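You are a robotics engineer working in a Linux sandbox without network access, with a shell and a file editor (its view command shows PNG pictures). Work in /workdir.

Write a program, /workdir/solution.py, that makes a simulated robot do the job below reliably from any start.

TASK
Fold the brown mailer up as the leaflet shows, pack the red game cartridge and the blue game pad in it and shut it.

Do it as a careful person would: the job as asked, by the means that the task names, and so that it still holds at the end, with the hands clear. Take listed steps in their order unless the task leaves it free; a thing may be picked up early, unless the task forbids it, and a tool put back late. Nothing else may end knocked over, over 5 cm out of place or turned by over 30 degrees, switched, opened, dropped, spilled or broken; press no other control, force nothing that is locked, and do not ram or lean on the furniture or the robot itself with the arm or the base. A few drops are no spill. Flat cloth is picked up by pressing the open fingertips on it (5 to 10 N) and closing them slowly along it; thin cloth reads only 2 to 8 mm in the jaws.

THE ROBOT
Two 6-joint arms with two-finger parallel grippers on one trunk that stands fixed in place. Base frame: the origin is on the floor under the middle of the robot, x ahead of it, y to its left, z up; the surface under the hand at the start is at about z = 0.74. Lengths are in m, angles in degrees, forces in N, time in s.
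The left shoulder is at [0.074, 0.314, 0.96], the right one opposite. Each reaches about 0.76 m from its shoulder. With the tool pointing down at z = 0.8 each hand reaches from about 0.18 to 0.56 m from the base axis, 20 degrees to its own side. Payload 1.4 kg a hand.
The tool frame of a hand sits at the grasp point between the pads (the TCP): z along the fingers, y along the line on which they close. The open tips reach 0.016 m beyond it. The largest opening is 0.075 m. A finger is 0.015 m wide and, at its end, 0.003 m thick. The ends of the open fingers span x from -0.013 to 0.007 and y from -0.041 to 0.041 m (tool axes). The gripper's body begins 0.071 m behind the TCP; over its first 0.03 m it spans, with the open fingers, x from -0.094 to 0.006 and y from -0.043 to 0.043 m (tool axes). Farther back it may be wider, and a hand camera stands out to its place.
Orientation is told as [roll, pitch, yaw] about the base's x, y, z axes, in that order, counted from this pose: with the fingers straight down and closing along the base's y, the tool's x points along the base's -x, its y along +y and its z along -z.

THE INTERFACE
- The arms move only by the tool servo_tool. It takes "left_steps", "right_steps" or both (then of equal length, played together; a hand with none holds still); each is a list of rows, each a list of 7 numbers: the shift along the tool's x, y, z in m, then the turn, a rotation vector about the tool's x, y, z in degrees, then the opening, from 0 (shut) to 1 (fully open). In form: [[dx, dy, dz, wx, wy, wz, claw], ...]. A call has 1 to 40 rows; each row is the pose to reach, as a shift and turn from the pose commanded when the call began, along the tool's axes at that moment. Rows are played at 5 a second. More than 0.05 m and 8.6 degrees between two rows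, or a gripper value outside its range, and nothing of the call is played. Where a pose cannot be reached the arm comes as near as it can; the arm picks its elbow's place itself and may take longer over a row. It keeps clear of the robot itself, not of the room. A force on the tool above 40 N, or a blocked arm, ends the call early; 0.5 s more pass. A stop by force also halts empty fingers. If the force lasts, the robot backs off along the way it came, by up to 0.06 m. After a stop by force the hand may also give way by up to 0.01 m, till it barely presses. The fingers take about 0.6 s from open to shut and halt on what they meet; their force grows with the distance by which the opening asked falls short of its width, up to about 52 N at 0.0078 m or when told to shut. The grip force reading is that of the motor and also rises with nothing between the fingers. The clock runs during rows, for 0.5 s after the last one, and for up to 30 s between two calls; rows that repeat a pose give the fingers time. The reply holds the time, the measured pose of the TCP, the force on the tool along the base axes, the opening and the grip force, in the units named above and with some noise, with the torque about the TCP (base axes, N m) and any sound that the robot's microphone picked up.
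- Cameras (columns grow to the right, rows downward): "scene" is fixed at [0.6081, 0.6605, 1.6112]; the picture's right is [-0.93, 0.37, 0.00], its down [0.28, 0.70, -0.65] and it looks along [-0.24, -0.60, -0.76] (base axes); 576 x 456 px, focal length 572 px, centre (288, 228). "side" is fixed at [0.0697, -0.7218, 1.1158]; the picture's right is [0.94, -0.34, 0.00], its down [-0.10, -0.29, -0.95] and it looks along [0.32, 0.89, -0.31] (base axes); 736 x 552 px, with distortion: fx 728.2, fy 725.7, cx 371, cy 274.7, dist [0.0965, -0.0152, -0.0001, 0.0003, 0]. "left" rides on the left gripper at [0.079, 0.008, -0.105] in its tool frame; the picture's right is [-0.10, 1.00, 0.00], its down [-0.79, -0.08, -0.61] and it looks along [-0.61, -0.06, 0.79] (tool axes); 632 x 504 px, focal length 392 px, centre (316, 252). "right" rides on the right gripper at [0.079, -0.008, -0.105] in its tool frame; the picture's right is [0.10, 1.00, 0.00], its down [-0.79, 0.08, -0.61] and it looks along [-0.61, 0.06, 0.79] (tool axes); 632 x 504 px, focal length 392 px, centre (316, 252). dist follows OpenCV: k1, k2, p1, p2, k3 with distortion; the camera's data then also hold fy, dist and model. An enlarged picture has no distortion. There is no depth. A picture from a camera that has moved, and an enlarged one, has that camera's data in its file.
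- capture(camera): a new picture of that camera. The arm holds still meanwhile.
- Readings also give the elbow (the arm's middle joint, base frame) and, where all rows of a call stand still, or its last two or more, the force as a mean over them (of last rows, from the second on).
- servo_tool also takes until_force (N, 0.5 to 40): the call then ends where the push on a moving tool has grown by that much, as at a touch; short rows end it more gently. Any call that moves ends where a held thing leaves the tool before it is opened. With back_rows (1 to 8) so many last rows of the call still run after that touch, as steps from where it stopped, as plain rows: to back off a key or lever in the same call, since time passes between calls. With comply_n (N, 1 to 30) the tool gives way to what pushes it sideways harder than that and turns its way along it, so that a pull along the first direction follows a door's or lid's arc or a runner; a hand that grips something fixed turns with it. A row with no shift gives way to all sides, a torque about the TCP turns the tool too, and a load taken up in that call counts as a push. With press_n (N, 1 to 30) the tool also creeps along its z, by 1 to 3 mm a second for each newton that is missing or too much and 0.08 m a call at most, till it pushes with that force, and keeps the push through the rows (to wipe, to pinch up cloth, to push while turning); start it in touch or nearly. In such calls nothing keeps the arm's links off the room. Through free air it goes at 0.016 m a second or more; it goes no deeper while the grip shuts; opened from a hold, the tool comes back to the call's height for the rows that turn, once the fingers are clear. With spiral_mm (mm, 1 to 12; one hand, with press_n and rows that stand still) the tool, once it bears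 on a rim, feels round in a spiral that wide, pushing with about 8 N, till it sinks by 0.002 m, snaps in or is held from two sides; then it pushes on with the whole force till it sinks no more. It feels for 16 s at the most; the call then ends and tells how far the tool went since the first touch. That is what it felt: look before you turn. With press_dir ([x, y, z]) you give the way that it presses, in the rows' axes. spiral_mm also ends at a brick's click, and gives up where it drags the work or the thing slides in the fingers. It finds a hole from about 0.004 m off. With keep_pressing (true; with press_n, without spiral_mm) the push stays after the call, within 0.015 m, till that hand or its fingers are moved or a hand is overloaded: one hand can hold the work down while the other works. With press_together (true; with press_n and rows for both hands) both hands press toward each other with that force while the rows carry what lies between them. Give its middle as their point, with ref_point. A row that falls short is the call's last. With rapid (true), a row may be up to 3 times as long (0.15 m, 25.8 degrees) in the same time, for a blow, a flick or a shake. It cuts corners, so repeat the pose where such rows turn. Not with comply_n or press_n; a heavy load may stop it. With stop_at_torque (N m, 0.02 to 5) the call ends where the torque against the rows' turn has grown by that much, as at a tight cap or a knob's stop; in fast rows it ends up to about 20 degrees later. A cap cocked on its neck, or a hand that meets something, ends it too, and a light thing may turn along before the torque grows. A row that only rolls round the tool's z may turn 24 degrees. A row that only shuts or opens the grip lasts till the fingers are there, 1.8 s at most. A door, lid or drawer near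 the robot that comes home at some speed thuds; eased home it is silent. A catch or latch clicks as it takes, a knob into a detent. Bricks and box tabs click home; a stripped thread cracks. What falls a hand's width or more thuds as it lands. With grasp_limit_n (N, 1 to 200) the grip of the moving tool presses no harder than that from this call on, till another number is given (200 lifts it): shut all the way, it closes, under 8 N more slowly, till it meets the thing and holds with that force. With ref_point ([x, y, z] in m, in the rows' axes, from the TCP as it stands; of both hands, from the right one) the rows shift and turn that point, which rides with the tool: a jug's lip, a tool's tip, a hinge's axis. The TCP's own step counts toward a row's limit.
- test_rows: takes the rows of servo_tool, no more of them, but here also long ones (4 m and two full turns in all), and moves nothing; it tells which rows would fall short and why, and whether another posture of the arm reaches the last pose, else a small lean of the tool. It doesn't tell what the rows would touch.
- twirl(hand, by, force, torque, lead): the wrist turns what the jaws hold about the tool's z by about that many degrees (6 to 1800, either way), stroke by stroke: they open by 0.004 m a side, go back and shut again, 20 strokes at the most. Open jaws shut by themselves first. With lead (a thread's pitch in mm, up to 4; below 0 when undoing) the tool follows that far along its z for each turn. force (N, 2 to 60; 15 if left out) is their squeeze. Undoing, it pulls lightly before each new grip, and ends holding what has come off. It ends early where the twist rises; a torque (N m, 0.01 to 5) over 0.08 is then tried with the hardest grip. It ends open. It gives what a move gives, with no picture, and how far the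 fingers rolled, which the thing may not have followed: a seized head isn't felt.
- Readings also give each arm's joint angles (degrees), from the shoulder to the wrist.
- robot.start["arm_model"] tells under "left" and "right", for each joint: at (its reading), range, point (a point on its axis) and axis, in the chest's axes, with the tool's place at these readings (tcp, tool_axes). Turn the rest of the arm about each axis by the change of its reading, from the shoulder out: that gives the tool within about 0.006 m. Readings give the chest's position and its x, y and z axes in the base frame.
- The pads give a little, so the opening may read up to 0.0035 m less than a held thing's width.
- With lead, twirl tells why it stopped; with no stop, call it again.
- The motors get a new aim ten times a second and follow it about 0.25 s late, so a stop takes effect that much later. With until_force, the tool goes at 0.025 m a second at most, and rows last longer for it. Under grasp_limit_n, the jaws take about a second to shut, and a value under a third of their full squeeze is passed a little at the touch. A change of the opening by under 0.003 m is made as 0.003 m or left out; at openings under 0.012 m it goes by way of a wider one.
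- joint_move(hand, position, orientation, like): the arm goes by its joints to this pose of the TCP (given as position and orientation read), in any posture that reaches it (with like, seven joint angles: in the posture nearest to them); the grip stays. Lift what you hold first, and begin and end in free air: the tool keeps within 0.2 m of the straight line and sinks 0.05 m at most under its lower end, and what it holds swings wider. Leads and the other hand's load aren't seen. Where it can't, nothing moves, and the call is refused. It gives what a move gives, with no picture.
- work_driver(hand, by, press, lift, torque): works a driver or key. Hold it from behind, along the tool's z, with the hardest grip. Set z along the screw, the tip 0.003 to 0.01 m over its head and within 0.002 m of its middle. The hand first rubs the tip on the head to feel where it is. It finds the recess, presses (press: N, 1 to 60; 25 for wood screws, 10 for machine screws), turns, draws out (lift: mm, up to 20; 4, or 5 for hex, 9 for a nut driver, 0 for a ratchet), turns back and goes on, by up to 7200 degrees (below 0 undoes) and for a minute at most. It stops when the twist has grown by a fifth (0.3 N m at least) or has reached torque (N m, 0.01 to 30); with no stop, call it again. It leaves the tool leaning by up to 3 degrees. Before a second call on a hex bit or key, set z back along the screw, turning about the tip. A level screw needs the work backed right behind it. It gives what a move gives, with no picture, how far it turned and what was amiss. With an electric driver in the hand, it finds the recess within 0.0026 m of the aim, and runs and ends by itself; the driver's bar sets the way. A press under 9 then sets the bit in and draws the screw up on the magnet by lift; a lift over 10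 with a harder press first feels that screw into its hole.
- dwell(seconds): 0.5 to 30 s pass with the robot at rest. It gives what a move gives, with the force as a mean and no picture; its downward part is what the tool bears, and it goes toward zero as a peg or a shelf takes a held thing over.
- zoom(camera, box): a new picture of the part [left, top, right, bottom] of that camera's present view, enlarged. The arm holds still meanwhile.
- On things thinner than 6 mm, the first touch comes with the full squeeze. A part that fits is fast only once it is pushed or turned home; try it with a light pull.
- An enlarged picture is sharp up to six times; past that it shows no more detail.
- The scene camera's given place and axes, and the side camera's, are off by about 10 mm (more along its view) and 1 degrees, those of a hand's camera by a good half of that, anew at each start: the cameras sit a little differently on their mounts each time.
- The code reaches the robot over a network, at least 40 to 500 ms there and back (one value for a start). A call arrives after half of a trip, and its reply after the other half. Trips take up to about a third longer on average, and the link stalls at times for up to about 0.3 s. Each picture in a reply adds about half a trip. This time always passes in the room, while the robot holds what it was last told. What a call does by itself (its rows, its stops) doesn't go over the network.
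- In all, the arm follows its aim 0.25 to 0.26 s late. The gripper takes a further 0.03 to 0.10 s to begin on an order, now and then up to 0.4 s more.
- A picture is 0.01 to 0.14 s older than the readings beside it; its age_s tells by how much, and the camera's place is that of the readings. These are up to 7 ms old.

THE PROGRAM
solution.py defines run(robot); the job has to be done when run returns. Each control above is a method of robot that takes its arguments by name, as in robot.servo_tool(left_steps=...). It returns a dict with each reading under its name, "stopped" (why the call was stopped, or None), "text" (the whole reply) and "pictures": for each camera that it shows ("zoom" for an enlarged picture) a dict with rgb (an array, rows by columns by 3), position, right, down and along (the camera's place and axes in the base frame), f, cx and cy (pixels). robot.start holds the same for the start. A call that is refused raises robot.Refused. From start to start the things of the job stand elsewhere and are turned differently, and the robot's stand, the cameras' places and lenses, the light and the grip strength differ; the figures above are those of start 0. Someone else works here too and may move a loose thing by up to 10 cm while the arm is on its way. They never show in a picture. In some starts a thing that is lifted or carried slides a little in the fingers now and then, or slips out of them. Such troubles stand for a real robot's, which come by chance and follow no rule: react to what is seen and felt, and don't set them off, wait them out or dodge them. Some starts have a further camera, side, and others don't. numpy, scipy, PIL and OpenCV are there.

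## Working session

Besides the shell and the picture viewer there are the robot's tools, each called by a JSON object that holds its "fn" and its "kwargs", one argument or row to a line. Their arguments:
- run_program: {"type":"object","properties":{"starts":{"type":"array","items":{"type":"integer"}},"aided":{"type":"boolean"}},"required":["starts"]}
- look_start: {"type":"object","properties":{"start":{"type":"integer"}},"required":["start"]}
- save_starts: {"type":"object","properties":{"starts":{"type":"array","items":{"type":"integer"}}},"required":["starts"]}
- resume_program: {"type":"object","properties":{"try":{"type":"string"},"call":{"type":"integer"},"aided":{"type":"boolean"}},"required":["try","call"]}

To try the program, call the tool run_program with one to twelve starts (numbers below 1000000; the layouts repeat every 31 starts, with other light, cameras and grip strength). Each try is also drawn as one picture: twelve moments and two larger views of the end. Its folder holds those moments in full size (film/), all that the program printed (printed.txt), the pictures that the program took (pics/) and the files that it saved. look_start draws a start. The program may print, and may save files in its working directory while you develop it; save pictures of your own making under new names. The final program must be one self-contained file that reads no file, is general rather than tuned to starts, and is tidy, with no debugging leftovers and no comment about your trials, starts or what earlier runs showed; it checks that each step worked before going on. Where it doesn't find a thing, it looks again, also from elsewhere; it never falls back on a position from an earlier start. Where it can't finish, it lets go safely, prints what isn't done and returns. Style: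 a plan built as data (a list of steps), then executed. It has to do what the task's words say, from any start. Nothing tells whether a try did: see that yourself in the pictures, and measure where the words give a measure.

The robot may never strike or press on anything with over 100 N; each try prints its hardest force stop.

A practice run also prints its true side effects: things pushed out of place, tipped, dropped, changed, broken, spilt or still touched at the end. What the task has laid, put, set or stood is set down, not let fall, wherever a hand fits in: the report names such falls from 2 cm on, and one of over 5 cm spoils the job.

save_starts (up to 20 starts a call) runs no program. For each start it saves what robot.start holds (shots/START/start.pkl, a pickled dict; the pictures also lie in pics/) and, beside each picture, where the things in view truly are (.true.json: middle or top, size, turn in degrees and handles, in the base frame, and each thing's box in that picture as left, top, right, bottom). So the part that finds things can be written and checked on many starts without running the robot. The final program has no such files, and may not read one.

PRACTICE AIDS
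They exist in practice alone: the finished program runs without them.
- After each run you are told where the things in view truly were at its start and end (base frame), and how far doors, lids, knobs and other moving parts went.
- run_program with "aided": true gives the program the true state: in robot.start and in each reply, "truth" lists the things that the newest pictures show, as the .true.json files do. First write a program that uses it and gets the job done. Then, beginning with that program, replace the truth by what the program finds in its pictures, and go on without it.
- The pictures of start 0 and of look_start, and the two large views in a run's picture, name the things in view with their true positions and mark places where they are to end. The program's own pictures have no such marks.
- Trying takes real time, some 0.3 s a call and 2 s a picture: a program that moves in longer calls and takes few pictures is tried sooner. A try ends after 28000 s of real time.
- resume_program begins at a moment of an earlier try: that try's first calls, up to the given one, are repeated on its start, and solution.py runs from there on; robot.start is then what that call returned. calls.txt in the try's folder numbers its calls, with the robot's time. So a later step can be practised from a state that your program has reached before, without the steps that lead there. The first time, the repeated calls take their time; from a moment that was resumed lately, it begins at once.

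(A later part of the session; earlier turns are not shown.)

View /workdir/shots/11/pics/000_scene.png

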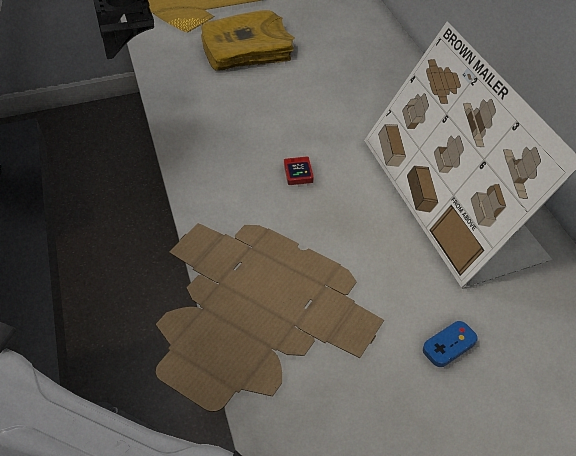

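```bash
cd /workdir && ls && wc src/* && cat dev/mk.py && cat src/g_fold.py
```

```text
__pycache__
dev
pics
run.sh
runs
shots
solution.py
src
start0
   129    535   3716 src/a_geom.py
   112    824   5511 src/b_model.py
   247   1847  14211 src/c_see.py
   198   1328  10830 src/d_belief.py
   237   1496  11644 src/e_hands.py
   317   1793  15834 src/f_job.py
   436   2975  24971 src/g_fold.py
   128    859   7276 src/h_pack.py
    90    603   5038 src/i_shut.py
   117    595   6015 src/j_plan.py
    16     57    505 src/z_run.py
  2027  12912 105551 total
#!/usr/bin/env python3
"""mk.py [extra dev files]: src/*.py + extras -> solution.py"""
import sys,glob,re,py_compile
parts=sorted(glob.glob('/workdir/src/[a-y]_*.py'))+(['/workdir/dev/'+f for f in sys.argv[1:]] if sys.argv[1:] else glob.glob('/workdir/src/z_*.py'))
out='\n\n'.join(re.sub(r'^from ([a-z]_\w+|xp|xq|x\w+lib) import \*\n+','',open(f).read(),flags=re.M) for f in parts)
if not sys.argv[1:]: out=''.join(l for l in out.splitlines(True) if not l.rstrip().endswith('# dev'))
open('/workdir/solution.py','w').write(out); py_compile.compile('/workdir/solution.py',doraise=True); print(len(out.splitlines()),'lines')
from f_job import *

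# ---------------------------------------------------------------- folding

Hold = namedtuple("Hold", "hand pose force pinch")
OUTWARD = {"left": -1, "right": 1}
SIDE_CREASES = ("outer wall", "wall top", "inner wall")
# The middles of small panels far out on the blank, by which it is dragged.
TABS = [(side * x, y, CARD) for side in (1, -1) for x, y in ((102, -78), (112, 0), (102, 78), (94, 155))]


def rest_angle(peak):
    """Where a crease comes back to after it was held at a peak angle for some seconds."""
    return 0.63 * (peak - 11.5)


def down(pose, force, grip=None):
    return Stop(pose, grip, (0, 0, -force))


class Folder(Job):
    def __init__(self, robot):
        super().__init__(robot)
        self.home, self.leeway, self.failures, self.clicks_before = None, 2.0, 0, {}

    # ------------------------------------------------------------ holding the mailer

    def arrive(self, hand, pose, opening):
        """Travel exactly to a pose near the mailer, and see from there that it has not moved."""
        self.worker, was, hold = hand, self.belief.mailer(), self.hold
        if not self.hold:
            self.stand_by(OTHER[hand])
        self.travel(hand, pose, opening)
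        self.hands.settle(hand, pose, 1.5)
        self.belief.jostle(1.5, 0.5, 0.5)
        quality = self.glance(hand)
        if quality is not None and quality <= FITS:
            self.look(hand)
        if self.hold is not hold or norm((self.belief.mailer() @ inverse(was) @ pose - pose)[:3, 3]) > self.leeway:
            raise Shifted
        if quality is not None and quality <= FITS:
            self.travel(hand, pose, opening)
            self.hands.settle(hand, pose, 1.5)

    def approach(self, hand, pose, opening, away=None):
        """Arrive short of a pose, and go on to it."""
        self.arrive(hand, pose @ shift(z=-40) if away is None else shift(*away) @ pose, opening)
        self.hands.go(hand, pose, pace=8)

    def roomiest(self, hand, choices, poses):
        """The choice whose poses keep the arm farthest from its limits."""
        return max(choices, key=lambda choice: min(self.hands.room(hand, pose) for pose in poses(choice)))

    def press(self, hand, spot, yaw, lean, toward, opening, force):
        """Hold the mailer down with the fingertips at a spot of its own frame."""
        pose = upright(spot, yaw, lean, toward)
        lowest = place(pose, [(x, y * (opening / 2 + 3), TIP) for x in (-6, 6) for y in (-1, 1)])[:, 2].min()
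        pose = self.belief.mailer() @ shift(z=spot[2] - lowest) @ pose
        self.approach(hand, shift(z=4) @ pose, opening, (0, 0, 16))
        self.hands.go(hand, down(pose, force), pace=20, rest=0)
        self.hold = Hold(hand, pose, force, False)

    def press_flat(self, panel, x, y, yaw, lean, toward, opening, force):
        """The same on the blank as it lies across, by the hand that is far from a panel; x counts away from the robot."""
        hand = OTHER[self.hand_at(panel)]
        if cos(self.heading()) < 0:
            x, yaw, toward = -x, 180 - yaw, 180 - toward
        askew = wrap(2 * self.heading()) / 2
        self.press(hand, (x, y, CARD), yaw - askew, lean, toward - askew, opening, force)

    def pinch(self, hand, pose, thickness=CARD):
        """Shut the fingers on card."""
        self.hands.go(hand, Stop(pose, 0), pace=5, rest=3)
        self.hold = Hold(hand, pose, 0, True)
        if not thickness / 2.5 < self.hands.opening(hand) < thickness + 4:
            raise Trouble(f"the {hand} hand missed the card")

    def wall_grip(self, wall, along, radius, angle, camera, pitch, slope=66):
        return beside(self.crease(wall, along), *polar(radius, angle), max(angle, slope), camera, pitch)

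    def hold_wall(self, hand, wall, along, radius, pitch, upright_at=89):
        """Hold the front or the back wall upright by its end, and the mailer down with it."""
        side = OUTWARD[hand]
        grip = lambda angle: self.wall_grip(wall, along * side, radius, angle, side, pitch)
        angle = self.belief.angle(wall)
        self.approach(hand, grip(angle), 24)
        self.hands.settle(hand, grip(angle), 1.5)
        self.pinch(hand, grip(angle))
        self.hands.go(hand, down(grip(upright_at), 8), pace=8)
        self.hold = Hold(hand, grip(upright_at), 8, True)
        self.belief.expect(wall, upright_at, 1)
        for ear in (f"{side} {wall} ear" for side in HANDS):
            if self.belief.angle(ear) < -10:
                self.belief.expect(ear, -14, 6)
        self.note(hand, "holds")  # dev

    def hold_side(self, side):
        """Hold the mailer by a side wall that is finished."""
        crease = self.crease(side + " outer wall", -4)
        grip = beside(crease, -3.4, 36, 90, self.near_side(crease), 46)
        self.approach(side, grip, 30)
        self.hands.settle(side, grip, 1.5)
        self.pinch(side, grip, 9.5)
        self.hands.go(side, down(grip, 8), pace=8)
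        self.hold = Hold(side, grip, 8, True)
        self.note(side, "holds")  # dev

    def sweep(self, hand, crease, path, start, end, push, most, step, tip=(0, 0, TIP), inward=0.0):
        """Lead a fingertip round a crease, pushing as hard as the panel has resisted so far."""
        angle = start
        for _ in range(int((end - start) / step) + 5):
            goal = min(angle + step, end)
            self.hands.go(hand, *[Stop(path(a), None, crease[:3, :3] @ np.insert(polar(-inward * (a < 65), a, -push), 1, 0))
                                  for a in np.linspace(angle, goal, 4)[1:]], pace=9, rest=0)
            pose, force = self.hands.bearing(hand)
            x, _, z = place(inverse(crease) @ pose, tip)
            angle = goal + wrap(atan2(z, x) - goal)
            force = force @ crease[:3, :3]
            push = np.clip(force[2] * cos(angle) - force[0] * sin(angle) + 0.3 * (goal - angle > 3), 0, most)
            self.note(hand, f"sweep {goal:.0f}", crease, tip)  # dev
            if angle > end - 2.5:
                break
        return angle

    # ------------------------------------------------------------ the blank lies across

    def hand_at(self, panel):
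        """The hand on whose side a panel lies."""
        return "left" if PANELS[panel][1][1] * cos(self.heading()) > 0 else "right"

    def fold_flat(self, name, along, reach, peak, seconds):
        """Pry a panel off the table by its edge with the pad of one finger, then push it over from below."""
        hand, hands, (holder, held, weight, _) = OTHER[self.hold.hand], self.hands, self.hold
        crease, opening, edge = self.crease(name, along * np.sign(cos(self.heading()))), 30, reach - 1
        camera = self.near_side(crease)
        tip = (0, camera * opening / 2, TIP)
        at = lambda x, z, slope=80: beside(crease, x, z, slope, camera, 0, opening)
        force = lambda x, z: crease[:3, :3] @ (x, 0, z)
        over = lambda a: at(*polar(reach - np.interp(a, (0, 30, 60), (2, 8, 13)), a), np.interp(a, (65, 125), (72, 50)))
        seat = lambda slope: [at(edge + 13, 10, slope), at(edge + 11, 3, slope), Stop(at(edge + 5, -1, slope), None, force(0, -2))]
        lift = lambda a, push: Stop(at(*polar(edge, a, 1), 80 + a / 4), None, force(*polar(-push, a, -min(0.45 * a, 5.4))))
        brace = lambda against: [Stop(held, None, force(against, -weight))]
        self.approach(hand, at(edge + 13, 10), opening, (0, 0, 6))
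        for push in (8.5, 10.5, 7, 9.5) if self.belief.angle(name) < 5 else ():
            hands.move({hand: seat(80) + [Stop(at(edge, -1), None, force(-part, -5)) for part in (2, push)], holder: brace(0.6 * push)},
                       pace=7, rest=0)
            self.note(hand, "seat", crease, tip)  # dev
            hands.go(hand, *[lift(a, push) for a in (1, 8, 12)], pace=8, rest=0)
            self.note(hand, "lift", crease, tip)  # dev
            on_edge = place(inverse(crease) @ hands.bearing(hand)[0], tip)[0] > edge - 8
            if on_edge:
                hands.go(hand, lift(21, push), lift(31, push), pace=8, rest=0)
                self.note(hand, "lift", crease, tip)  # dev
            hands.go(hand, at(*polar(edge + 2, 31)), at(edge + 18, 28), rest=0)
            if on_edge:
                break
        hands.move({hand: [*seat(72), Stop(over(0), None, force(-4, -2))], holder: brace(3)}, pace=10, rest=0)
        self.note(hand, "again", crease, tip)  # dev
        reached = self.sweep(hand, crease, over, 1, peak, 4, 20, 22, tip, 3)
        self.hands.wait(seconds)
        clear = rest_angle(reached) - 15
        hands.move({hand: [*map(over, np.linspace(reached, clear, 6)), shift(z=35) @ over(clear)], holder: brace(0)}, pace=14, rest=0)
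        self.let_go()
        self.belief.expect(name, rest_angle(reached), 8)
        self.belief.jostle(2, 1)

    def bend_front(self):
        """Bend the front wall so far over that it stays upright."""
        hand, peak, camera = self.hand_at("back"), 154, self.near_side(self.crease("front"))
        along = -22 * np.sign(cos(self.heading()))
        pitch = self.roomiest(hand, range(10, 41, 5), lambda p: [self.wall_grip("front", along, 36, a, camera, p) for a in (75, peak)])
        grip = lambda angle: self.wall_grip("front", along, 36, angle, camera, pitch, 75)
        angle = self.belief.angle("front")
        self.approach(hand, grip(angle), 32)
        self.hands.settle(hand, grip(angle), 1.5)
        self.pinch(hand, grip(max(angle, 75)))
        self.hands.go(hand, *[down(grip(a), np.interp(a, (90, 132, 154), (3, 5, 12))) for a in np.linspace(85, peak, 11)], pace=6)
        self.hands.wait(7)
        self.note(hand, "held", self.crease("front", along))  # dev
        self.hands.go(hand, *map(grip, np.linspace(peak, 92, 6)))
        self.hold = self.hold._replace(pose=grip(92))
        self.let_go()
        self.belief.expect("front", rest_angle(peak), 4)
        for side in HANDS:
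            self.belief.expect(side + " front ear", -15, 10)
        self.belief.jostle(5, 3)

    def raise_back(self):
        """Lift the lid by its flap, and the back wall with it."""
        hand, crease = self.hand_at("back"), self.crease("back")
        at = lambda x, z, slope=34: beside(crease, x, z, slope, self.near_side(crease))
        over = lambda a: at(*polar(np.interp(a, (2, 14), (182, 179)), a), np.interp(a, (5, 90), (34, 50)))
        self.approach(hand, at(198, 11), 0, crease[:3, :3] @ (17, 0, 13))
        self.hands.go(hand, at(182, 6), *[Stop(over(a), None, (0, 0, 1.2)) for a in (4, 7, 11, 16, 22)], pace=8, rest=0)
        self.sweep(hand, crease, over, 22, 101, 1.2, 3, 28)
        self.hands.wait(6)
        self.hands.go(hand, *map(over, np.linspace(101, 45, 6)), over(45) @ shift(z=-50), pace=20, rest=0)
        self.let_go()
        self.belief.expect("back", 46, 6)
        self.belief.expect("lid", 1, 2)
        self.belief.jostle(2, 1)

    # ------------------------------------------------------------ moving the mailer

    def across(self):
        """Where the flat blank is worked on: its length across the robot, turned the nearer way."""
        return np.array([max(360, self.edge + 70), 0, 180 * round(self.heading() / 180)])

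    def lay_across(self):
        self.home = self.across()
        self.bring_home(exactly=True)

    def turn_to_robot(self):
        self.home = np.array([np.clip(self.edge + 65, 390, 455), 8, -90])
        self.bring_home(exactly=True)

    def bring_home(self, exactly):
        """Move the mailer to where it is worked on, unless it lies about there."""
        distance, angle = (12, 4) if exactly else (30, 10)
        for slack in (1, 1, 1, 1.3, 1.6, 2, 2):
            start = self.belief.x[:3].copy()
            goal = start if self.home is None else np.r_[self.home[:2], start[2] + wrap(self.home[2] - start[2])]
            if norm(goal[:2] - start[:2]) < slack * distance and abs(goal[2] - start[2]) < slack * angle:
                return
            self.let_go()
            (self.drag if self.belief.angle("front") < 45 else self.lead_by_front)(start, goal)
            self.look(self.worker)
        raise Trouble("the mailer cannot be brought into place")

    def ride_on(self, hand, tab, way):
        """Poses of the fingers on a tab of the flat blank as it goes its way, or None if they cannot reach."""
        for yaw, lean, toward in ((0, 28, 110), (0, 28, 135), (-60, 25, 90), (0, 40, 135), (0, 40, 160), (0, 52, 150), (0, 60, 165)):
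            path = [upright(place(lying(*pose), tab), yaw * SIDE[hand], lean, toward * SIDE[hand]) for pose in way]
            if all(self.hands.room(hand, off @ pose) > 4 for pose in path[::3] for off in (shift(-20, 0, -12), shift(z=25))):
                return path
        return None

    def drag_paths(self, start, goal):
        """For both hands, poses that slide the flat blank toward a goal; it turns as far as the arms reach."""
        for turn in (1, 0.6, 0.3, 0):
            way = np.linspace(start, start + (goal - start) * (1, 1, turn), 10)
            apart = lambda tabs: min(place(spin(2, yaw), np.subtract(*tabs))[1] for yaw in way[:, 2])
            rides = {(hand, tab): self.ride_on(hand, tab, way) for hand in HANDS for tab in TABS}
            pairs = [tabs for tabs in permutations(TABS, 2) if apart(tabs) > 130 and all(map(rides.get, zip(HANDS, tabs)))]
            if pairs:
                return {hand: rides[hand, tab] for hand, tab in zip(HANDS, max(pairs, key=apart))}, way[-1]
        raise Trouble("the mailer is out of reach")

    def drag(self, start, goal):
        """Slide the flat blank with the shut fingertips of both hands."""
        hands, (paths, goal) = self.hands, self.drag_paths(start, goal)
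        tip = lambda pose: place(pose, (0, 0, TIP)) * (1, 1, 0)
        pull = {hand: 1.5 * unit(tip(path[-1]) - tip(path[0])) - (0, 0, 5) for hand, path in paths.items()}
        self.travel("right", shift(z=25) @ paths["right"][0], 0)
        self.hold = Hold("right", shift(z=25) @ paths["right"][0], 0, False)
        self.arrive("left", shift(z=25) @ paths["left"][0], 0)
        self.hold = None
        hands.move({hand: [shift(z=4) @ path[0], down(path[0], 5)] for hand, path in paths.items()}, pace=7)
        touch = {hand: tip(hands.bearing(hand)[0]) - tip(path[0]) for hand, path in paths.items()}
        lag = lambda hand: tip(paths[hand][-1]) + touch[hand] - tip(hands.bearing(hand)[0])
        hands.move({hand: [Stop(pose, None, pull[hand]) for pose in path[1:]] for hand, path in paths.items()}, pace=10)
        lead = dict.fromkeys(HANDS, 0)
        for _ in range(3):
            self.note("left", f"drag {[lag(h)[:2] for h in HANDS]} {[hands.bearing(h)[1] for h in HANDS]} goal {goal}")  # dev
            if max(norm(lag(hand)) for hand in HANDS) > 5:
                lead = {hand: np.clip(lead[hand] + lag(hand), -25, 25) for hand in HANDS}
                hands.move({hand: [Stop(shift(*lead[hand]) @ paths[hand][-1], None, pull[hand])] for hand in HANDS}, pace=8)
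        self.belief.put(goal - (lag("left") + lag("right")) / 2, 14, 6)
        hands.move({hand: [hands.pose(hand), shift(z=40) @ hands.pose(hand)] for hand in HANDS})
        self.stand_by("right")

    def lead_by_front(self, start, goal):
        """Take the mailer by its front wall and slide it toward a goal, as far as an arm reaches."""
        way, best = np.linspace(start, goal, 10), []
        for hand, camera, pitch in product(HANDS, (1, -1), (20, 35, 5)):
            grip = self.wall_grip("front", 0, 36, self.belief.angle("front"), camera, pitch)
            poses = [grip @ shift(z=-40)] + [lying(*pose) @ inverse(lying(*start)) @ grip for pose in way]
            rooms = np.minimum.accumulate([self.hands.room(hand, pose) for pose in poses])[1:]
            best.append(((rooms > 4).sum(), min(rooms[rooms > 4].min(initial=25), 25) - abs(pitch - 20), hand, grip))
        count, _, hand, grip = max(best, key=lambda choice: choice[:2])
        if count < 2:
            raise Trouble("the mailer is out of reach")
        way = way[:count]
        self.approach(hand, grip, 24)
        self.pinch(hand, grip)
        held = inverse(self.belief.mailer()) @ self.hands.pose(hand)
        self.hands.go(hand, *[lying(*pose) @ held for pose in way])
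        self.hands.settle(hand, lying(*way[-1]) @ held, 2)
        mailer = self.hands.pose(hand) @ inverse(held)
        self.belief.put((*mailer[:2, 3], atan2(mailer[1, 0], mailer[0, 0])), 4, 2)
        self.hold = self.hold._replace(pose=self.hands.aim(hand))
        self.let_go()

    # ------------------------------------------------------------ the front faces the robot

    def bend_back(self, hand):
        """Take the back wall by its ear and bend it far over."""
        side, peak = OUTWARD[hand], 130
        grip = lambda angle, along=104: self.wall_grip("back", along * side, 35, angle, side, -32)
        angle = self.belief.angle("back")
        angle = max(angle, (angle + 66) / 2 - 2)
        self.approach(hand, grip(angle), 32, (grip(angle, 146) - grip(angle))[:3, 3])
        self.hands.settle(hand, grip(angle), 1.5)
        self.pinch(hand, grip(max(angle, 66)))
        self.hands.go(hand, *[down(grip(a), 2) for a in np.linspace(max(angle, 66), peak, 9)], pace=10)
        self.note(hand, "bent")  # dev
        self.hands.wait(6)
        self.hands.go(hand, *map(grip, np.linspace(peak, 76, 6)))
        self.hold = self.hold._replace(pose=grip(76))
        self.let_go()
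        self.belief.expect("back", rest_angle(peak), 4)
        self.belief.jostle(5, 3)

    def tab_pose(self, name, angle, radius, height, stance, **changed):
        """Shut fingers behind a tab on the side of an upright panel. Their stance is the bearing and the size
        of their lean and the bearing of the camera, all counted like the tab's angle."""
        parent, (x, _), _, _ = PANELS[name]
        panel, hinge = self.panels(**changed)[PANEL[parent]], PANELS[parent][1][1]
        out, up, inward = panel[:3, 0] * np.sign(x), panel[:3, 1] * np.sign(hinge), panel[:3, 2]
        toward = lambda a: cos(a) * out + sin(a) * inward
        bearing, lean, camera = (np.interp(angle, (0, 140), ends) for ends in zip(*stance))
        return pointing(place(panel, (x, hinge + np.sign(hinge) * height, 0)) + radius * toward(angle),
                        cos(lean) * up + sin(lean) * toward(bearing), toward(camera))

    def fold_ear(self, side, wall):
        name, peak = f"{side} {wall} ear", 131
        stance = {"back": ((28, 54, 92), (72, 50, 140)), "front": ((5, 32, -10), (15, 36, 15))}[wall]
        over = lambda a, radius=31, height=36: self.tab_pose(name, a, radius, height, stance)
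        behind = min(self.belief.angle(name), 40) - 19
        self.approach(side, over(behind, 40), 0, (over(behind + 5, 62, 50) - over(behind, 40))[:3, 3])
        crease = self.crease(name, np.sign(PANELS[wall][1][1]) * 85)
        self.note(side, "behind", crease)  # dev
        self.sweep(side, crease, over, behind, peak, 1.8, 3, 40)
        self.hands.wait(4)
        self.hands.go(side, *map(over, np.linspace(peak, 55, 5)), over(55, 40, 80), pace=16, rest=0)
        self.belief.expect(name, rest_angle(peak + 14), 8)
        self.note(side, "ear")  # dev

    def astride(self, side, z, opening, x=CARD / 2, slope=90, force=(0, 0), lean=0):
        """The open fingers over a side wall that leans out so far, with the outer tip at (x, z) of its crease."""
        crease = self.crease(side + " outer wall", -14) @ spin(1, lean)
        pose = beside(crease, x, z, slope, self.near_side(crease), np.interp(z, (25, 60), (26, 38)), opening)
        return Stop(pose, opening, crease[:3, :3] @ (force[0], 0, force[1]))

    def raise_side(self, side):
        """Tip the mailer, slip a finger under one side and lift that side upright."""
        hands, (holder, held, weight, _) = self.hands, self.hold
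        crease = self.crease(side + " outer wall", -14)
        far_edge = crease @ shift(-166.6, 0, -CARD / 2)
        tipped = lambda angle, force: down(far_edge @ spin(1, -angle) @ inverse(far_edge) @ held, force)
        at = lambda x, z, slope=35, pitch=0: beside(crease, x, z, slope, self.near_side(crease), pitch)
        over = lambda a: at(*polar(98, a, 3), np.interp(a, (20, 92), (35, 70)), np.interp(a, (20, 80), (0, 38)))
        self.arrive(side, at(150, 30), 0)
        hands.go(holder, *[tipped(a, 2) for a in (0, 5, 10)], pace=6)
        self.note(side, "tipped", crease)  # dev
        hands.go(side, at(130, 11), over(6), pace=8)
        hands.move({holder: [tipped(10, 2), tipped(5, 2), tipped(0, 3), tipped(0, weight)],
                    side: [down(over(a), -1) for a in (12, 18, 24, 30)]}, pace=6, rest=0)
        self.note(side, "lifted", crease)  # dev
        self.belief.expect(side + " outer wall", 45, 20)
        self.sweep(side, crease, over, 30, 92, 1.1, 2, 32)

    def curl(self, side, start, lean):
        """The path on which one finger leads the inner wall over and down, while the other comes to the outer wall."""
        for angle, out in np.linspace((start, lean), (150, 0), 15):
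            x, z = np.array((0, 58)) + polar(6.7, 90 + angle / 2) + polar(34, 90 + angle, 3)
            opening = max(np.interp(angle, (10, 60), (0, 1)) * (np.interp(angle, (110, 150), (12, CARD / 2)) - x), 0)
            force = np.array(polar(0, 90 + angle, -2.6)) * (np.interp(angle, (110, 150), (1, 0)), 1)
            yield self.astride(side, z, opening, x + opening, np.interp(angle, (0, 50), (70, 90)), force, out)

    def roll_side(self, side):
        """Roll a side over its ears, from wherever it stands, and end with the fingers astride it."""
        outer, top, inner = (self.belief.angle(f"{side} {name}") for name in SIDE_CREASES)
        if top + inner < 30:
            self.raise_side(side)
            path = list(self.curl(side, 10, 0))
        else:
            path = [self.astride(side, 40, 27, 8)] if top + inner > 160 else list(self.curl(side, min(top + inner - 15, 85), 90 - outer))
            self.approach(side, path[0].pose, path[0].grip)
        self.hands.go(side, *path, pace=5, rest=0)
        self.note(side, "curled", self.crease(side + " outer wall", -14))  # dev
        for crease, angle in zip((*SIDE_CREASES, "front ear", "back ear"), (90, 75, 105, 90, 90)):
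            self.belief.expect(f"{side} {crease}", angle, 3 if angle == 90 else 10)

    def locked(self, side):
        """Whether the tab of a side has been heard to click."""
        return self.hands.clicks > self.clicks_before.setdefault(side, self.hands.clicks)

    def squeeze_side(self, side):
        """Squeeze the double wall lightly near its foot and slide the fingers down it, which draws the tab into its slot."""
        hands = self.hands
        hands.go(side, self.astride(side, 20, 27))
        hands.settle(side, self.astride(side, 20, 27).pose, 1.5)
        for opening, limit in ((0, 7), (8.5, 200)) * 3:
            shut = lambda z, force: self.astride(side, z, 9.5, force=(0, -force))._replace(grip=opening)
            hands.go(side, self.astride(side, 20, 14), pace=3)
            for z, force in ((20, 0), (16, 11), (16, 18)):
                if not self.locked(side):
                    hands.go(side, shut(z, force), pace=5, rest=4, limit=limit)
                    self.note(side, f"slide {limit} {force} z{hands.bearing(side)[0][2, 3] - TABLE - TIP:.0f} g{hands.reply[side + '_gripper_force']}")  # dev
            hands.go(side, shut(14, 0), limit=limit)
            if self.locked(side):
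                break
        hands.go(side, self.astride(side, 14, 16, 3.5), self.astride(side, 14, 22, 6), pace=2, rest=0)
        hands.go(side, self.astride(side, 80, 22, 6), rest=0)
        self.note(side, "up")  # dev

    def press_top(self, side):
        """Push the top of a double wall down till its tab is home."""
        top = lambda z, force=0: self.astride(side, z, 0, -4.5, force=(0, -force))
        self.hands.go(side, top(80), top(66))
        self.hands.settle(side, top(66).pose, 1.5)
        self.hands.go(side, top(61, 4), top(61, 13), rest=4)
        self.note(side, "pressed")  # dev
        self.hands.go(side, top(61), top(90), pace=20)

    def fold_side(self, side):
        """Raise a side, roll it over the ears and lock its tab."""
        if not self.locked(side):
            self.roll_side(side)
            self.squeeze_side(side)
        self.press_top(side)
        if self.locked(side):
            for crease in SIDE_CREASES:
                self.belief.expect(f"{side} {crease}", 90, 3)

    def check_side(self, side):
        """Make sure that a side stands and that its tab was heard to click."""
        outer, *rolled = (f"{side} {crease}" for crease in SIDE_CREASES)
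        try:
            self.check({outer: (78, 102)})
        except Trouble:
            self.look(self.free_hand(), [outer, *rolled])
            raise
        if not self.locked(side):
            raise Trouble(f"the {side} tab did not click")
```

```bash
cd /workdir && cat src/a_geom.py src/b_model.py src/e_hands.py
```

```text
import re
from collections import namedtuple
from itertools import permutations, product
from operator import methodcaller as call

import cv2
import numpy as np
from scipy.optimize import least_squares
from scipy.sparse.csgraph import dijkstra
from scipy.spatial.transform import Rotation

# ---------------------------------------------------------------- geometry (mm, degrees)

TABLE = 740.0
HANDS = ("left", "right")
OTHER = {"left": "right", "right": "left"}
SIDE = {"left": 1, "right": -1}


def shift(x=0.0, y=0.0, z=0.0):
    m = np.eye(4)
    m[:3, 3] = x, y, z
    return m


def spin(axis, angle):
    """Turn about the x, y or z axis (0, 1, 2)."""
    m = np.eye(4)
    i, j = (axis + 1) % 3, (axis + 2) % 3
    m[i, i] = m[j, j] = cos(angle)
    m[j, i] = sin(angle)
    m[i, j] = -m[j, i]
    return m


def sin(angle):
    return np.sin(np.radians(angle))


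def cos(angle):
    return np.cos(np.radians(angle))


def atan2(y, x):
    return np.degrees(np.arctan2(y, x))


def wrap(angle):
    return (angle + 180) % 360 - 180


def motion(v):
    """Pose from a shift and a rotation vector."""
    m = shift(*v[:3])
    m[:3, :3] = cv2.Rodrigues(np.radians(np.asarray(v[3:6], float)))[0]
    return m


def twist(m):
    """Shift and rotation vector of a pose."""
    return np.r_[m[:3, 3], Rotation.from_matrix(m[:3, :3]).as_rotvec(degrees=True)]


def inverse(m):
    n = np.eye(4)
    n[:3, :3] = m[:3, :3].T
    n[:3, 3] = -m[:3, 3] @ m[:3, :3]
    return n


def place(m, points):
    return np.asarray(points, float) @ m[:3, :3].T + m[:3, 3]


def between(a, b, part):
    return a @ motion(twist(inverse(a) @ b) * part)


def unit(v):
    return v / (np.linalg.norm(v, axis=-1, keepdims=True) + 1e-12)


def norm(v):
    return np.linalg.norm(v, axis=-1)


# ---------------------------------------------------------------- the arms

LINKS = [((0, 0, 0), 2), ((20, 0, 0), 1), ((0, 0, 264), 1), ((245, 0, 60), 1), ((74, 0, 0), 2), ((0, 0, 0), 0)]
FLANGE = shift(166.3, 0, -44.1) @ spin(1, 90)
JOINT_LOW = np.array([-148, -88, -88, -88, -88, -118])
JOINT_HIGH = np.array([148, 118, 85, 88, 88, 118])
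DOWN = spin(1, 180)


def arm_base(hand):
    return shift(60, 300 * SIDE[hand], 960)


def arm_frames(hand, q):
    """Frames of the six joints and of the tool."""
    frames = [arm_base(hand)]
    for (offset, axis), angle in zip(LINKS, q):
        frames.append(frames[-1] @ shift(*offset) @ spin(axis, angle))
    return frames[1:] + [frames[-1] @ FLANGE]


def joints_for(hand, tool):
    """Joint angles for a tool pose, and the room left to the nearest limit (below 0: out of reach)."""
    wrist = inverse(arm_base(hand)) @ tool @ inverse(FLANGE)
    x, y, z = wrist[:3, 3]
    q1 = atan2(y, x)
    rest = spin(2, -q1) @ wrist
    q5 = atan2(rest[1, 0], np.hypot(rest[0, 0], rest[2, 0]))
    pitch = wrap(atan2(-rest[2, 0], rest[0, 0]) - 90) + 90
    roll = spin(2, -q5) @ spin(1, -pitch) @ rest
    r, h = np.hypot(x, y) - 20 - 74 * cos(pitch), z + 74 * sin(pitch)
    upper, fore, span = 264.0, np.hypot(245, 60), np.hypot(r, h)
    lift, bend = np.degrees(np.arccos(np.clip([(upper ** 2 + span ** 2 - fore ** 2) / (2 * upper * span),
                                               (span ** 2 - upper ** 2 - fore ** 2) / (2 * upper * fore)], -1, 1)))
    q2, q3 = atan2(r, h) - lift, bend - atan2(245, 60)
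    q = np.array([q1, q2, q3, pitch - q2 - q3, q5, atan2(roll[2, 1], roll[1, 1])])
    return q, min((q - JOINT_LOW).min(), (JOINT_HIGH - q).min(), upper + fore - span)


def read_pose(reply, hand):
    m = shift(*np.multiply(reply[hand + "_position"], 1000))
    m[:3, :3] = Rotation.from_euler("xyz", reply[hand + "_orientation"], degrees=True).as_matrix()
    return m @ DOWN
from a_geom import *

# ---------------------------------------------------------------- the mailer
# Mailer frame: origin under the middle of the base, x to the right, y toward the lid, z up.
# A panel is (parent, point on its crease, axis about which it folds in, outline on the flat blank).

CARD = 2.8


def _arc(x, y, radius, start, end):
    return [(x + radius * cos(a), y + radius * sin(a)) for a in np.linspace(start, end, 6)]


def _panels():
    panels = {
        "base": (None, (0, 0), (0, 0), [(-83.3, -49), (83.3, -49), (83.3, 49), (-83.3, 49)]),
        "front": ("base", (0, -49), (-1, 0),
                  [(80, -49), (-80, -49), (-80, -107), *_arc(0, -107, 11, 180, 0), (80, -107)]),
        "back": ("base", (0, 49), (1, 0), [(-80, 49), (80, 49), (80, 107), (-80, 107)]),
        "lid": ("back", (0, 107), (1, 0), [(-72, 107), (72, 107), (72, 201.4), (-72, 201.4)]),
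        "flap": ("lid", (0, 201.4), (1, 0),
                 [(-67.5, 201.4), (67.5, 201.4), *_arc(45.5, 231, 22, 0, 90), *_arc(-45.5, 231, 22, 90, 180)])}
    ear = [(80, 52), (121, 52), (124.5, 56), (124.5, 88.5), (100, 103.5), (80, 105)]
    right_half = {
        "back ear": ("back", 80, ear),
        "front ear": ("front", 80, [(x, -y) for x, y in ear[::-1]]),
        "outer wall": ("base", 83.3, [(83.3, -50), (141.3, -50), (141.3, 50), (83.3, 50)]),
        "wall top": ("outer wall", 141.3, [(141.3, -46), (148, -46), (148, 46), (141.3, 46)]),
        "inner wall": ("wall top", 148, [(148, -46), (202.5, -43), (202.5, -9), (204.6, -9),
                                         (204.6, 9), (202.5, 9), (202.5, 43), (148, 46)]),
        "wing": ("lid", 72, [(72, 109.6), (79.2, 110.4), (90.4, 115.4), (100.5, 123.5), (111.6, 135.6),
                             (120.5, 149.8), (120.5, 177.3), (72, 194.5)])}
    for sign, side in ((1, "right "), (-1, "left ")):
        for name, (parent, crease, outline) in right_half.items():
            panels[side + name] = (parent if parent in panels else side + parent, (sign * crease, 0), (0, -sign),
                                   [(sign * x, y) for x, y in outline[::sign]])
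    return panels


PANELS = _panels()
PANEL = {name: i for i, name in enumerate(PANELS)}
CREASES = list(PANELS)[1:]
SLOTS = [[(s * 74.5, -10.5), (s * 74.5, 10.5), (s * 79, 10.5), (s * 79, -10.5)][::s] for s in (1, -1)]


def panel_frames(angles):
    """For each panel, the pose that takes its place on the flat blank (mid-plane) into the mailer frame."""
    frames = [shift(z=CARD / 2)]
    for (parent, (x, y), axis, _), angle in zip(list(PANELS.values())[1:], angles):
        fold = spin(abs(axis[1]), angle * sum(axis))
        fold[:3, 3] = (x, y, 0) - fold[:3, :3] @ (x, y, 0)
        frames.append(frames[PANEL[parent]] @ fold)
    return np.array(frames)


def carried_by(crease):
    """Numbers of the panels that a crease turns."""
    return [PANEL[crease]] + [i for name, panel in PANELS.items() if panel[0] == crease for i in carried_by(name)]


def _panel_map():
    image = np.full((800, 880), -1, np.int8)
    for name, (*_, outline) in PANELS.items():
        cv2.fillPoly(image, [np.round((np.array(outline) + (220, 120)) * 32).astype(np.int32)], PANEL[name], shift=4)
    return image


PANEL_MAP = _panel_map()


def panel_at(points):
    """Number of the panel at points of the flat blank, or -1."""
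    u = np.clip((points[..., 0] + 220.25) * 2, 0, 879).astype(int)
    v = np.clip((points[..., 1] + 120.25) * 2, 0, 799).astype(int)
    return PANEL_MAP[v, u]


def _rims(spacing=4.0):
    """Points along the panels' edges on both faces: panel, point, outward direction and neighbouring panel."""
    rows = []
    for panel, outline in [(PANEL[name], p[3]) for name, p in PANELS.items()] + [(0, slot) for slot in SLOTS]:
        corners = np.array(outline, float)
        for a, b in zip(corners, np.roll(corners, -1, 0)):
            count = int(round(norm(b - a) / spacing))
            out = unit(b - a)[::-1] * (1, -1)
            for part in (np.arange(count) + 0.5) / max(count, 1):
                point = a + (b - a) * part
                beyond = -1 if outline in SLOTS else panel_at(point + 0.9 * out)
                rows += [(panel, *point, face * CARD / 2, *out, 0, beyond) for face in (1, -1)]
    rows = np.array(rows)
    return rows[:, 0].astype(int), rows[:, 1:4], rows[:, 4:7], rows[:, 7].astype(int)


RIM_PANEL, RIM_POINT, RIM_OUT, RIM_BEYOND = _rims()
CORNERS = [np.array([(x, y, face * CARD / 2) for x, y in panel[3] for face in (1, -1)]) for panel in PANELS.values()]

# The things to pack. Their tint is a sum of the logarithms of red, green and blue that is high on them alone.
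# An item is laid aside up to some way from the middle of the table, and is packed at some level.
Item = namedtuple("Item", "name length width height rounding tint hand farthest level")
CARTRIDGE = Item("red game cartridge", 66, 54, 16, 3, (1, -1.7, 0.7), "left", 490, 0)
PAD = Item("blue game pad", 92, 48, 16, 14, (-1.2, 0, 1.2), "right", 390, 16)


def item_corners(item):
    """Points round an item's foot and top, in its own frame: x along its length, origin under its middle."""
    x, y = item.length / 2 - item.rounding - 1, item.width / 2 - item.rounding - 1
    return np.array([(*point, z) for k, (sx, sy) in enumerate(((1, 1), (-1, 1), (-1, -1), (1, -1)))
                     for point in _arc(sx * x, sy * y, item.rounding, 90 * k, 90 * k + 90) for z in (0, item.height)])


def lying(x, y, yaw):
    return shift(x, y, TABLE) @ spin(2, yaw)
from d_belief import *

# ---------------------------------------------------------------- moving the hands

OPEN = 75.0
TIP = 16.0
# A finger in slices: place along the tool's z, how far it reaches along -x, and its thickness.
FINGER = [(14.5, -6, 3), (8, -12, 4), (0, -20, 5.5), (-10, -29, 7), (-22, -40, 12), (-36, -62, 17), (-50, -97, 22)]


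STIFFNESS = np.radians([80, 80, 80, 10, 10, 10]) * 1000

# A point of a hand's path: its pose, its opening (None: as before) and the force that its tips are to exert there.
Stop = namedtuple("Stop", "pose grip push", defaults=(None, (0, 0, 0)))


class Trouble(Exception):
    """A step cannot be done."""


def tip_levers(hand, q):
    """For each joint, the torque that balances a unit force of the tips along x, y and z."""
    frames = arm_frames(hand, q)
    tips = place(frames[-1], (0, 0, TIP))
    return np.array([np.cross(f[:3, axis], tips - f[:3, 3]) for f, (_, axis) in zip(frames, LINKS)])


def pushing(hand, command, force):
    """The command at which the soft joints hold the tips at this place against a force."""
    q = joints_for(hand, command)[0]
    return arm_frames(hand, q + tip_levers(hand, q) @ force * (1 / STIFFNESS + JOINT_SAG / 1000))[-1]


def _hand_balls():
    finger = [(x, t / 2, z, t / 2) for z, far, t in FINGER
              for x in np.linspace(6 - t / 2, far + t / 2, 2 + int(-far / 16))]
    body = [(x, y, -74, 13) for x in np.linspace(-86, -6, 5) for y in (-31, -15.5, 0, 15.5, 31)]
    body += [(-46, 0, z, 31) for z in (-112, -140, -166)]
    body += [(x, 0, -125, 12) for x in (0, 25, 50)] + [(85, 0, -120, 20)]
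    return np.array(finger), np.array(body, float)


FINGER_BALLS, BODY_BALLS = _hand_balls()


def robot_balls(hand, tool, opening):
    """Balls (x, y, z, radius) that stand for a hand and its arm."""
    finger = FINGER_BALLS + (0, opening / 2, 0, 0)
    balls = np.vstack([finger, finger * (1, -1, 1, 1), BODY_BALLS])
    balls[:, :3] = place(tool, balls[:, :3])
    frames = arm_frames(hand, joints_for(hand, tool)[0])
    elbow, wrist = place(frames[2], (0, 0, 60)), frames[3][:3, 3]
    arm = np.c_[np.vstack([np.linspace(elbow, wrist, 6), place(frames[4], [(0, 0, 0), (0, 0, 45)])]), (40, 40, 42, 46, 54, 60, 56, 32)]
    return np.vstack([balls, arm])


def hand_mask(picture, mount, opening):
    """The part of its camera's picture that a hand covers."""
    slices = [[(x, opening / 2 + y, z) for x in (6, far) for y in (0, t)] for z, far, t in [(TIP, -6, 3), *FINGER]]
    parts = [np.array(a + b) * (1, side, 1) for a, b in zip(slices, slices[1:]) for side in (1, -1)]
    mask = np.zeros(picture["rgb"].shape[:2], np.uint8)
    for part in parts + [[(x, y, z) for x in (-5, -98) for y in (-45, 45) for z in (-58, -85)]]:
        cv2.fillConvexPoly(mask, cv2.convexHull(np.int32(pixels(picture, place(inverse(mount), part)))), 1)
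    return grown(mask, 6)


def stand_gap(balls):
    """Least distance of balls from the robot's stand, a beam with a post under each shoulder."""
    x, y, z, radius = balls.T
    beam = np.hypot(np.maximum(x - 170, 0), np.maximum(z - 870, 0))
    post = np.hypot(np.maximum(np.hypot(x - 60, abs(y) - 300) - 60, 0), np.maximum(z - 1020, 0))
    return (np.minimum(beam, post) - radius).min()


def _panel_sides():
    sides = np.tile([0, 0, 1e3], (len(PANELS), 16, 1))
    for i, (*_, outline) in enumerate(PANELS.values()):
        hull = cv2.convexHull(np.float32(outline))[:, 0]
        out = unit(np.roll(hull, -1, 0) - hull)[:, ::-1] * (1, -1)
        sides[i, :len(hull)] = np.c_[out, (out * hull).sum(1)]
    return sides


PANEL_SIDES = _panel_sides()


def panel_gaps(balls, panels):
    """Least distance of balls from each of the panels, which are given by their poses."""
    local = np.einsum("pji,pnj->pni", panels[:, :3, :3], balls[None, :, :3] - panels[:, None, :3, 3])
    beside = (np.einsum("pni,pki->pnk", local[..., :2], PANEL_SIDES[..., :2]) - PANEL_SIDES[:, None, :, 2]).max(2)
    return (np.hypot(np.maximum(beside, 0), local[..., 2]) - np.minimum(balls[:, 3], 42) - CARD / 2).min(1)


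def ball_gap(a, b):
    return (norm(a[:, None, :3] - b[None, :, :3]) - a[:, None, 3] - b[None, :, 3]).min()


class Hands:
    """Moves the hands to true poses: the errors that the belief knows of are taken out of each command."""

    def __init__(self, robot, belief):
        self.robot, self.belief, self.reply, self.clicks = robot, belief, robot.start, 0
        self.sent = {hand: read_pose(self.reply, hand) for hand in HANDS}
        self.grip = {hand: min(self.opening(hand), OPEN) for hand in HANDS}
        self.limit, self.adrift = dict.fromkeys(HANDS, 200), set()

    def opening(self, hand):
        return self.reply[hand + "_opening"] * 1000

    def reading(self, hand):
        return read_pose(self.reply, hand)

    def pose(self, hand):
        return self.belief.true_tool(hand, self.reading(hand))

    def bearing(self, hand):
        """The true pose of a hand that pushes on something, and the force of its tips."""
        q = joints_for(hand, self.reading(hand))[0]
        torques = (joints_for(hand, self.sent[hand])[0] - q) * STIFFNESS
        trust = 1 / np.array([4, 4, 4, 1, 1, 1])
        force = np.linalg.lstsq(tip_levers(hand, q) * trust[:, None], torques * trust, rcond=None)[0]
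        return self.belief.true_tool(hand, arm_frames(hand, q - torques * JOINT_SAG / 1000)[-1]), force

    def aim(self, hand):
        return self.belief.true_tool(hand, self.sent[hand])

    def balls(self, hand):
        return robot_balls(hand, self.pose(hand), self.opening(hand))

    def room(self, hand, pose):
        """How far a pose is from the arm's limits, and the hand from the robot's stand and its body from the table."""
        balls = robot_balls(hand, pose, 50)
        body = balls[2 * len(FINGER_BALLS):]
        return min(self.belief.command_for(hand, pose)[1], stand_gap(balls), (body[:, 2] - body[:, 3]).min() - TABLE)

    def _commands(self, hand, stops):
        """The commanded pose and opening for each of the stops; a stop is a pose or a Stop."""
        commands, grip = [], self.grip[hand]
        for stop in stops:
            pose, opening, push = stop if isinstance(stop, Stop) else Stop(stop)
            grip = grip if opening is None else opening
            command, room = self.belief.command_for(hand, pose)
            if room < 0:
                raise Trouble(f"the {hand} hand cannot reach {np.round(pose[:3, 3])}")
            pushes = (pushing(hand, command, np.multiply(push, part)) for part in (1, 0.85, 0.7, 0.5, 0.25) if any(push))
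            allowed = (aim for aim in pushes if joints_for(hand, aim)[1] > 0 and stand_gap(robot_balls(hand, aim, grip)) > -4)
            commands.append((next(allowed, command), grip))
        return commands

    def _rows(self, hand, commands, pace):
        """The way through commands in short steps."""
        rows, last, grip = [], self.sent[hand], self.grip[hand]
        for command, opening in commands:
            way = twist(inverse(last) @ command)
            count = int(max(norm(way[:3]) / pace, norm(way[3:]) / min(7.5, pace / 2), abs(opening - grip) / (2.5 * pace))) + 1
            rows += [(between(last, command, k / count), grip + (opening - grip) * k / count) for k in range(1, count + 1)]
            last, grip = command, opening
        return rows

    def move(self, paths, pace=12.0, rest=1, **options):
        """Play paths for one hand or both; pace is in mm a row. Card that slips from the fingers does not end them."""
        commands = {hand: self._commands(hand, stops) for hand, stops in paths.items()}
        for _ in range(4):
            commands = self._play({hand: self._rows(hand, way, pace) for hand, way in commands.items()}, rest, options)
            if not commands:
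                return
        raise Trouble("the fingers keep losing their hold")

    def _play(self, rows, rest, options):
        """Send rows to the robot. Gives what is left of them, for both hands, if the fingers lost hold of something."""
        count = max(map(len, rows.values())) + rest
        rows = {hand: (r + r[-1:] * count)[:count] for hand, r in rows.items()}
        for first in range(0, count, 40):
            steps = {hand + "_steps": [[*(twist(inverse(self.sent[hand]) @ command) / (1e3, 1e3, 1e3, 1, 1, 1)).tolist(),
                                        float(np.clip(grip / OPEN, 0, 1))] for command, grip in r[first:first + 40]]
                     for hand, r in rows.items()}
            self.hear(self.robot.servo_tool(**steps, **options))
            stopped = self.reply["stopped"]
            if stopped:
                done = min(first + int((re.findall(r"row (\d+)", stopped) or [1])[0]), count) - 1
                left = {hand: rows[hand][done:] if hand in rows else [(self.sent[hand], self.grip[hand])] for hand in HANDS}
                self.sent, self.adrift = {hand: self.reading(hand) for hand in HANDS}, set(HANDS)
                self.grip = {hand: left[hand][0][1] for hand in HANDS}
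                if "left the tool" not in stopped:
                    raise Trouble(stopped.split(";")[0])
                return left
            short = re.search(r"(left|right) hand out of reach.*?row (\d+)", self.reply["text"])
            for hand, r in rows.items():
                self.sent[hand], self.grip[hand] = r[first:first + (int(short[2]) if short else 40)][-1]
            if short:
                self.adrift.add(short[1])
                if any(norm((r[-1][0] - self.sent[hand])[:3, 3]) > 25 for hand, r in rows.items()):
                    raise Trouble(f"the {short[1]} arm was in its own way")
                break
        return None

    def anchor(self, hand):
        """In free air, make sure of the commanded pose again after the robot has cut a move short."""
        if hand in self.adrift:
            self.adrift.remove(hand)
            self.sent[hand] = self.reading(hand)
            self.hear(self.robot.joint_move(hand=hand, position=self.reply[hand + "_position"],
                                            orientation=self.reply[hand + "_orientation"], like=self.reply[hand + "_joint angles"]))

    def hear(self, reply):
        self.reply = reply
        self.clicks += "click" in reply["text"]

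    def wait(self, seconds):
        self.hear(self.robot.dwell(seconds=seconds))

    def go(self, hand, *stops, limit=200, **options):
        """Move one hand; limit is the most that its fingers may squeeze."""
        if limit != self.limit[hand]:
            options["grasp_limit_n"] = self.limit[hand] = limit
        self.move({hand: stops}, **options)

    def set_grip(self, hand, opening, **options):
        self.go(hand, Stop(self.aim(hand), opening), **{"pace": 30, "rest": 3, **options})

    def settle(self, hand, pose, within=1.0, tries=3, most=25.0):
        """Lead the command past the pose until the soft arm has really got there."""
        for _ in range(tries):
            now, aim = self.pose(hand), self.aim(hand)
            if norm(pose[:3, 3] - now[:3, 3]) < within and norm(twist(inverse(now) @ pose)[3:]) < within:
                return
            lead = aim[:3, 3] - now[:3, 3]
            aim[:3, :3] = pose[:3, :3] @ now[:3, :3].T @ aim[:3, :3]
            aim[:3, 3] = pose[:3, 3] + lead * min(1, most / (norm(lead) + 1e-6))
            self.go(hand, aim)

    def lead(self, hand, pose):
        """The shift and turn by which the command runs ahead of a pose that the hand has got to."""
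        return self.aim(hand) @ inverse(pose)

    def snap(self, camera):
        return self.robot.capture(camera=camera)["pictures"][camera]
```

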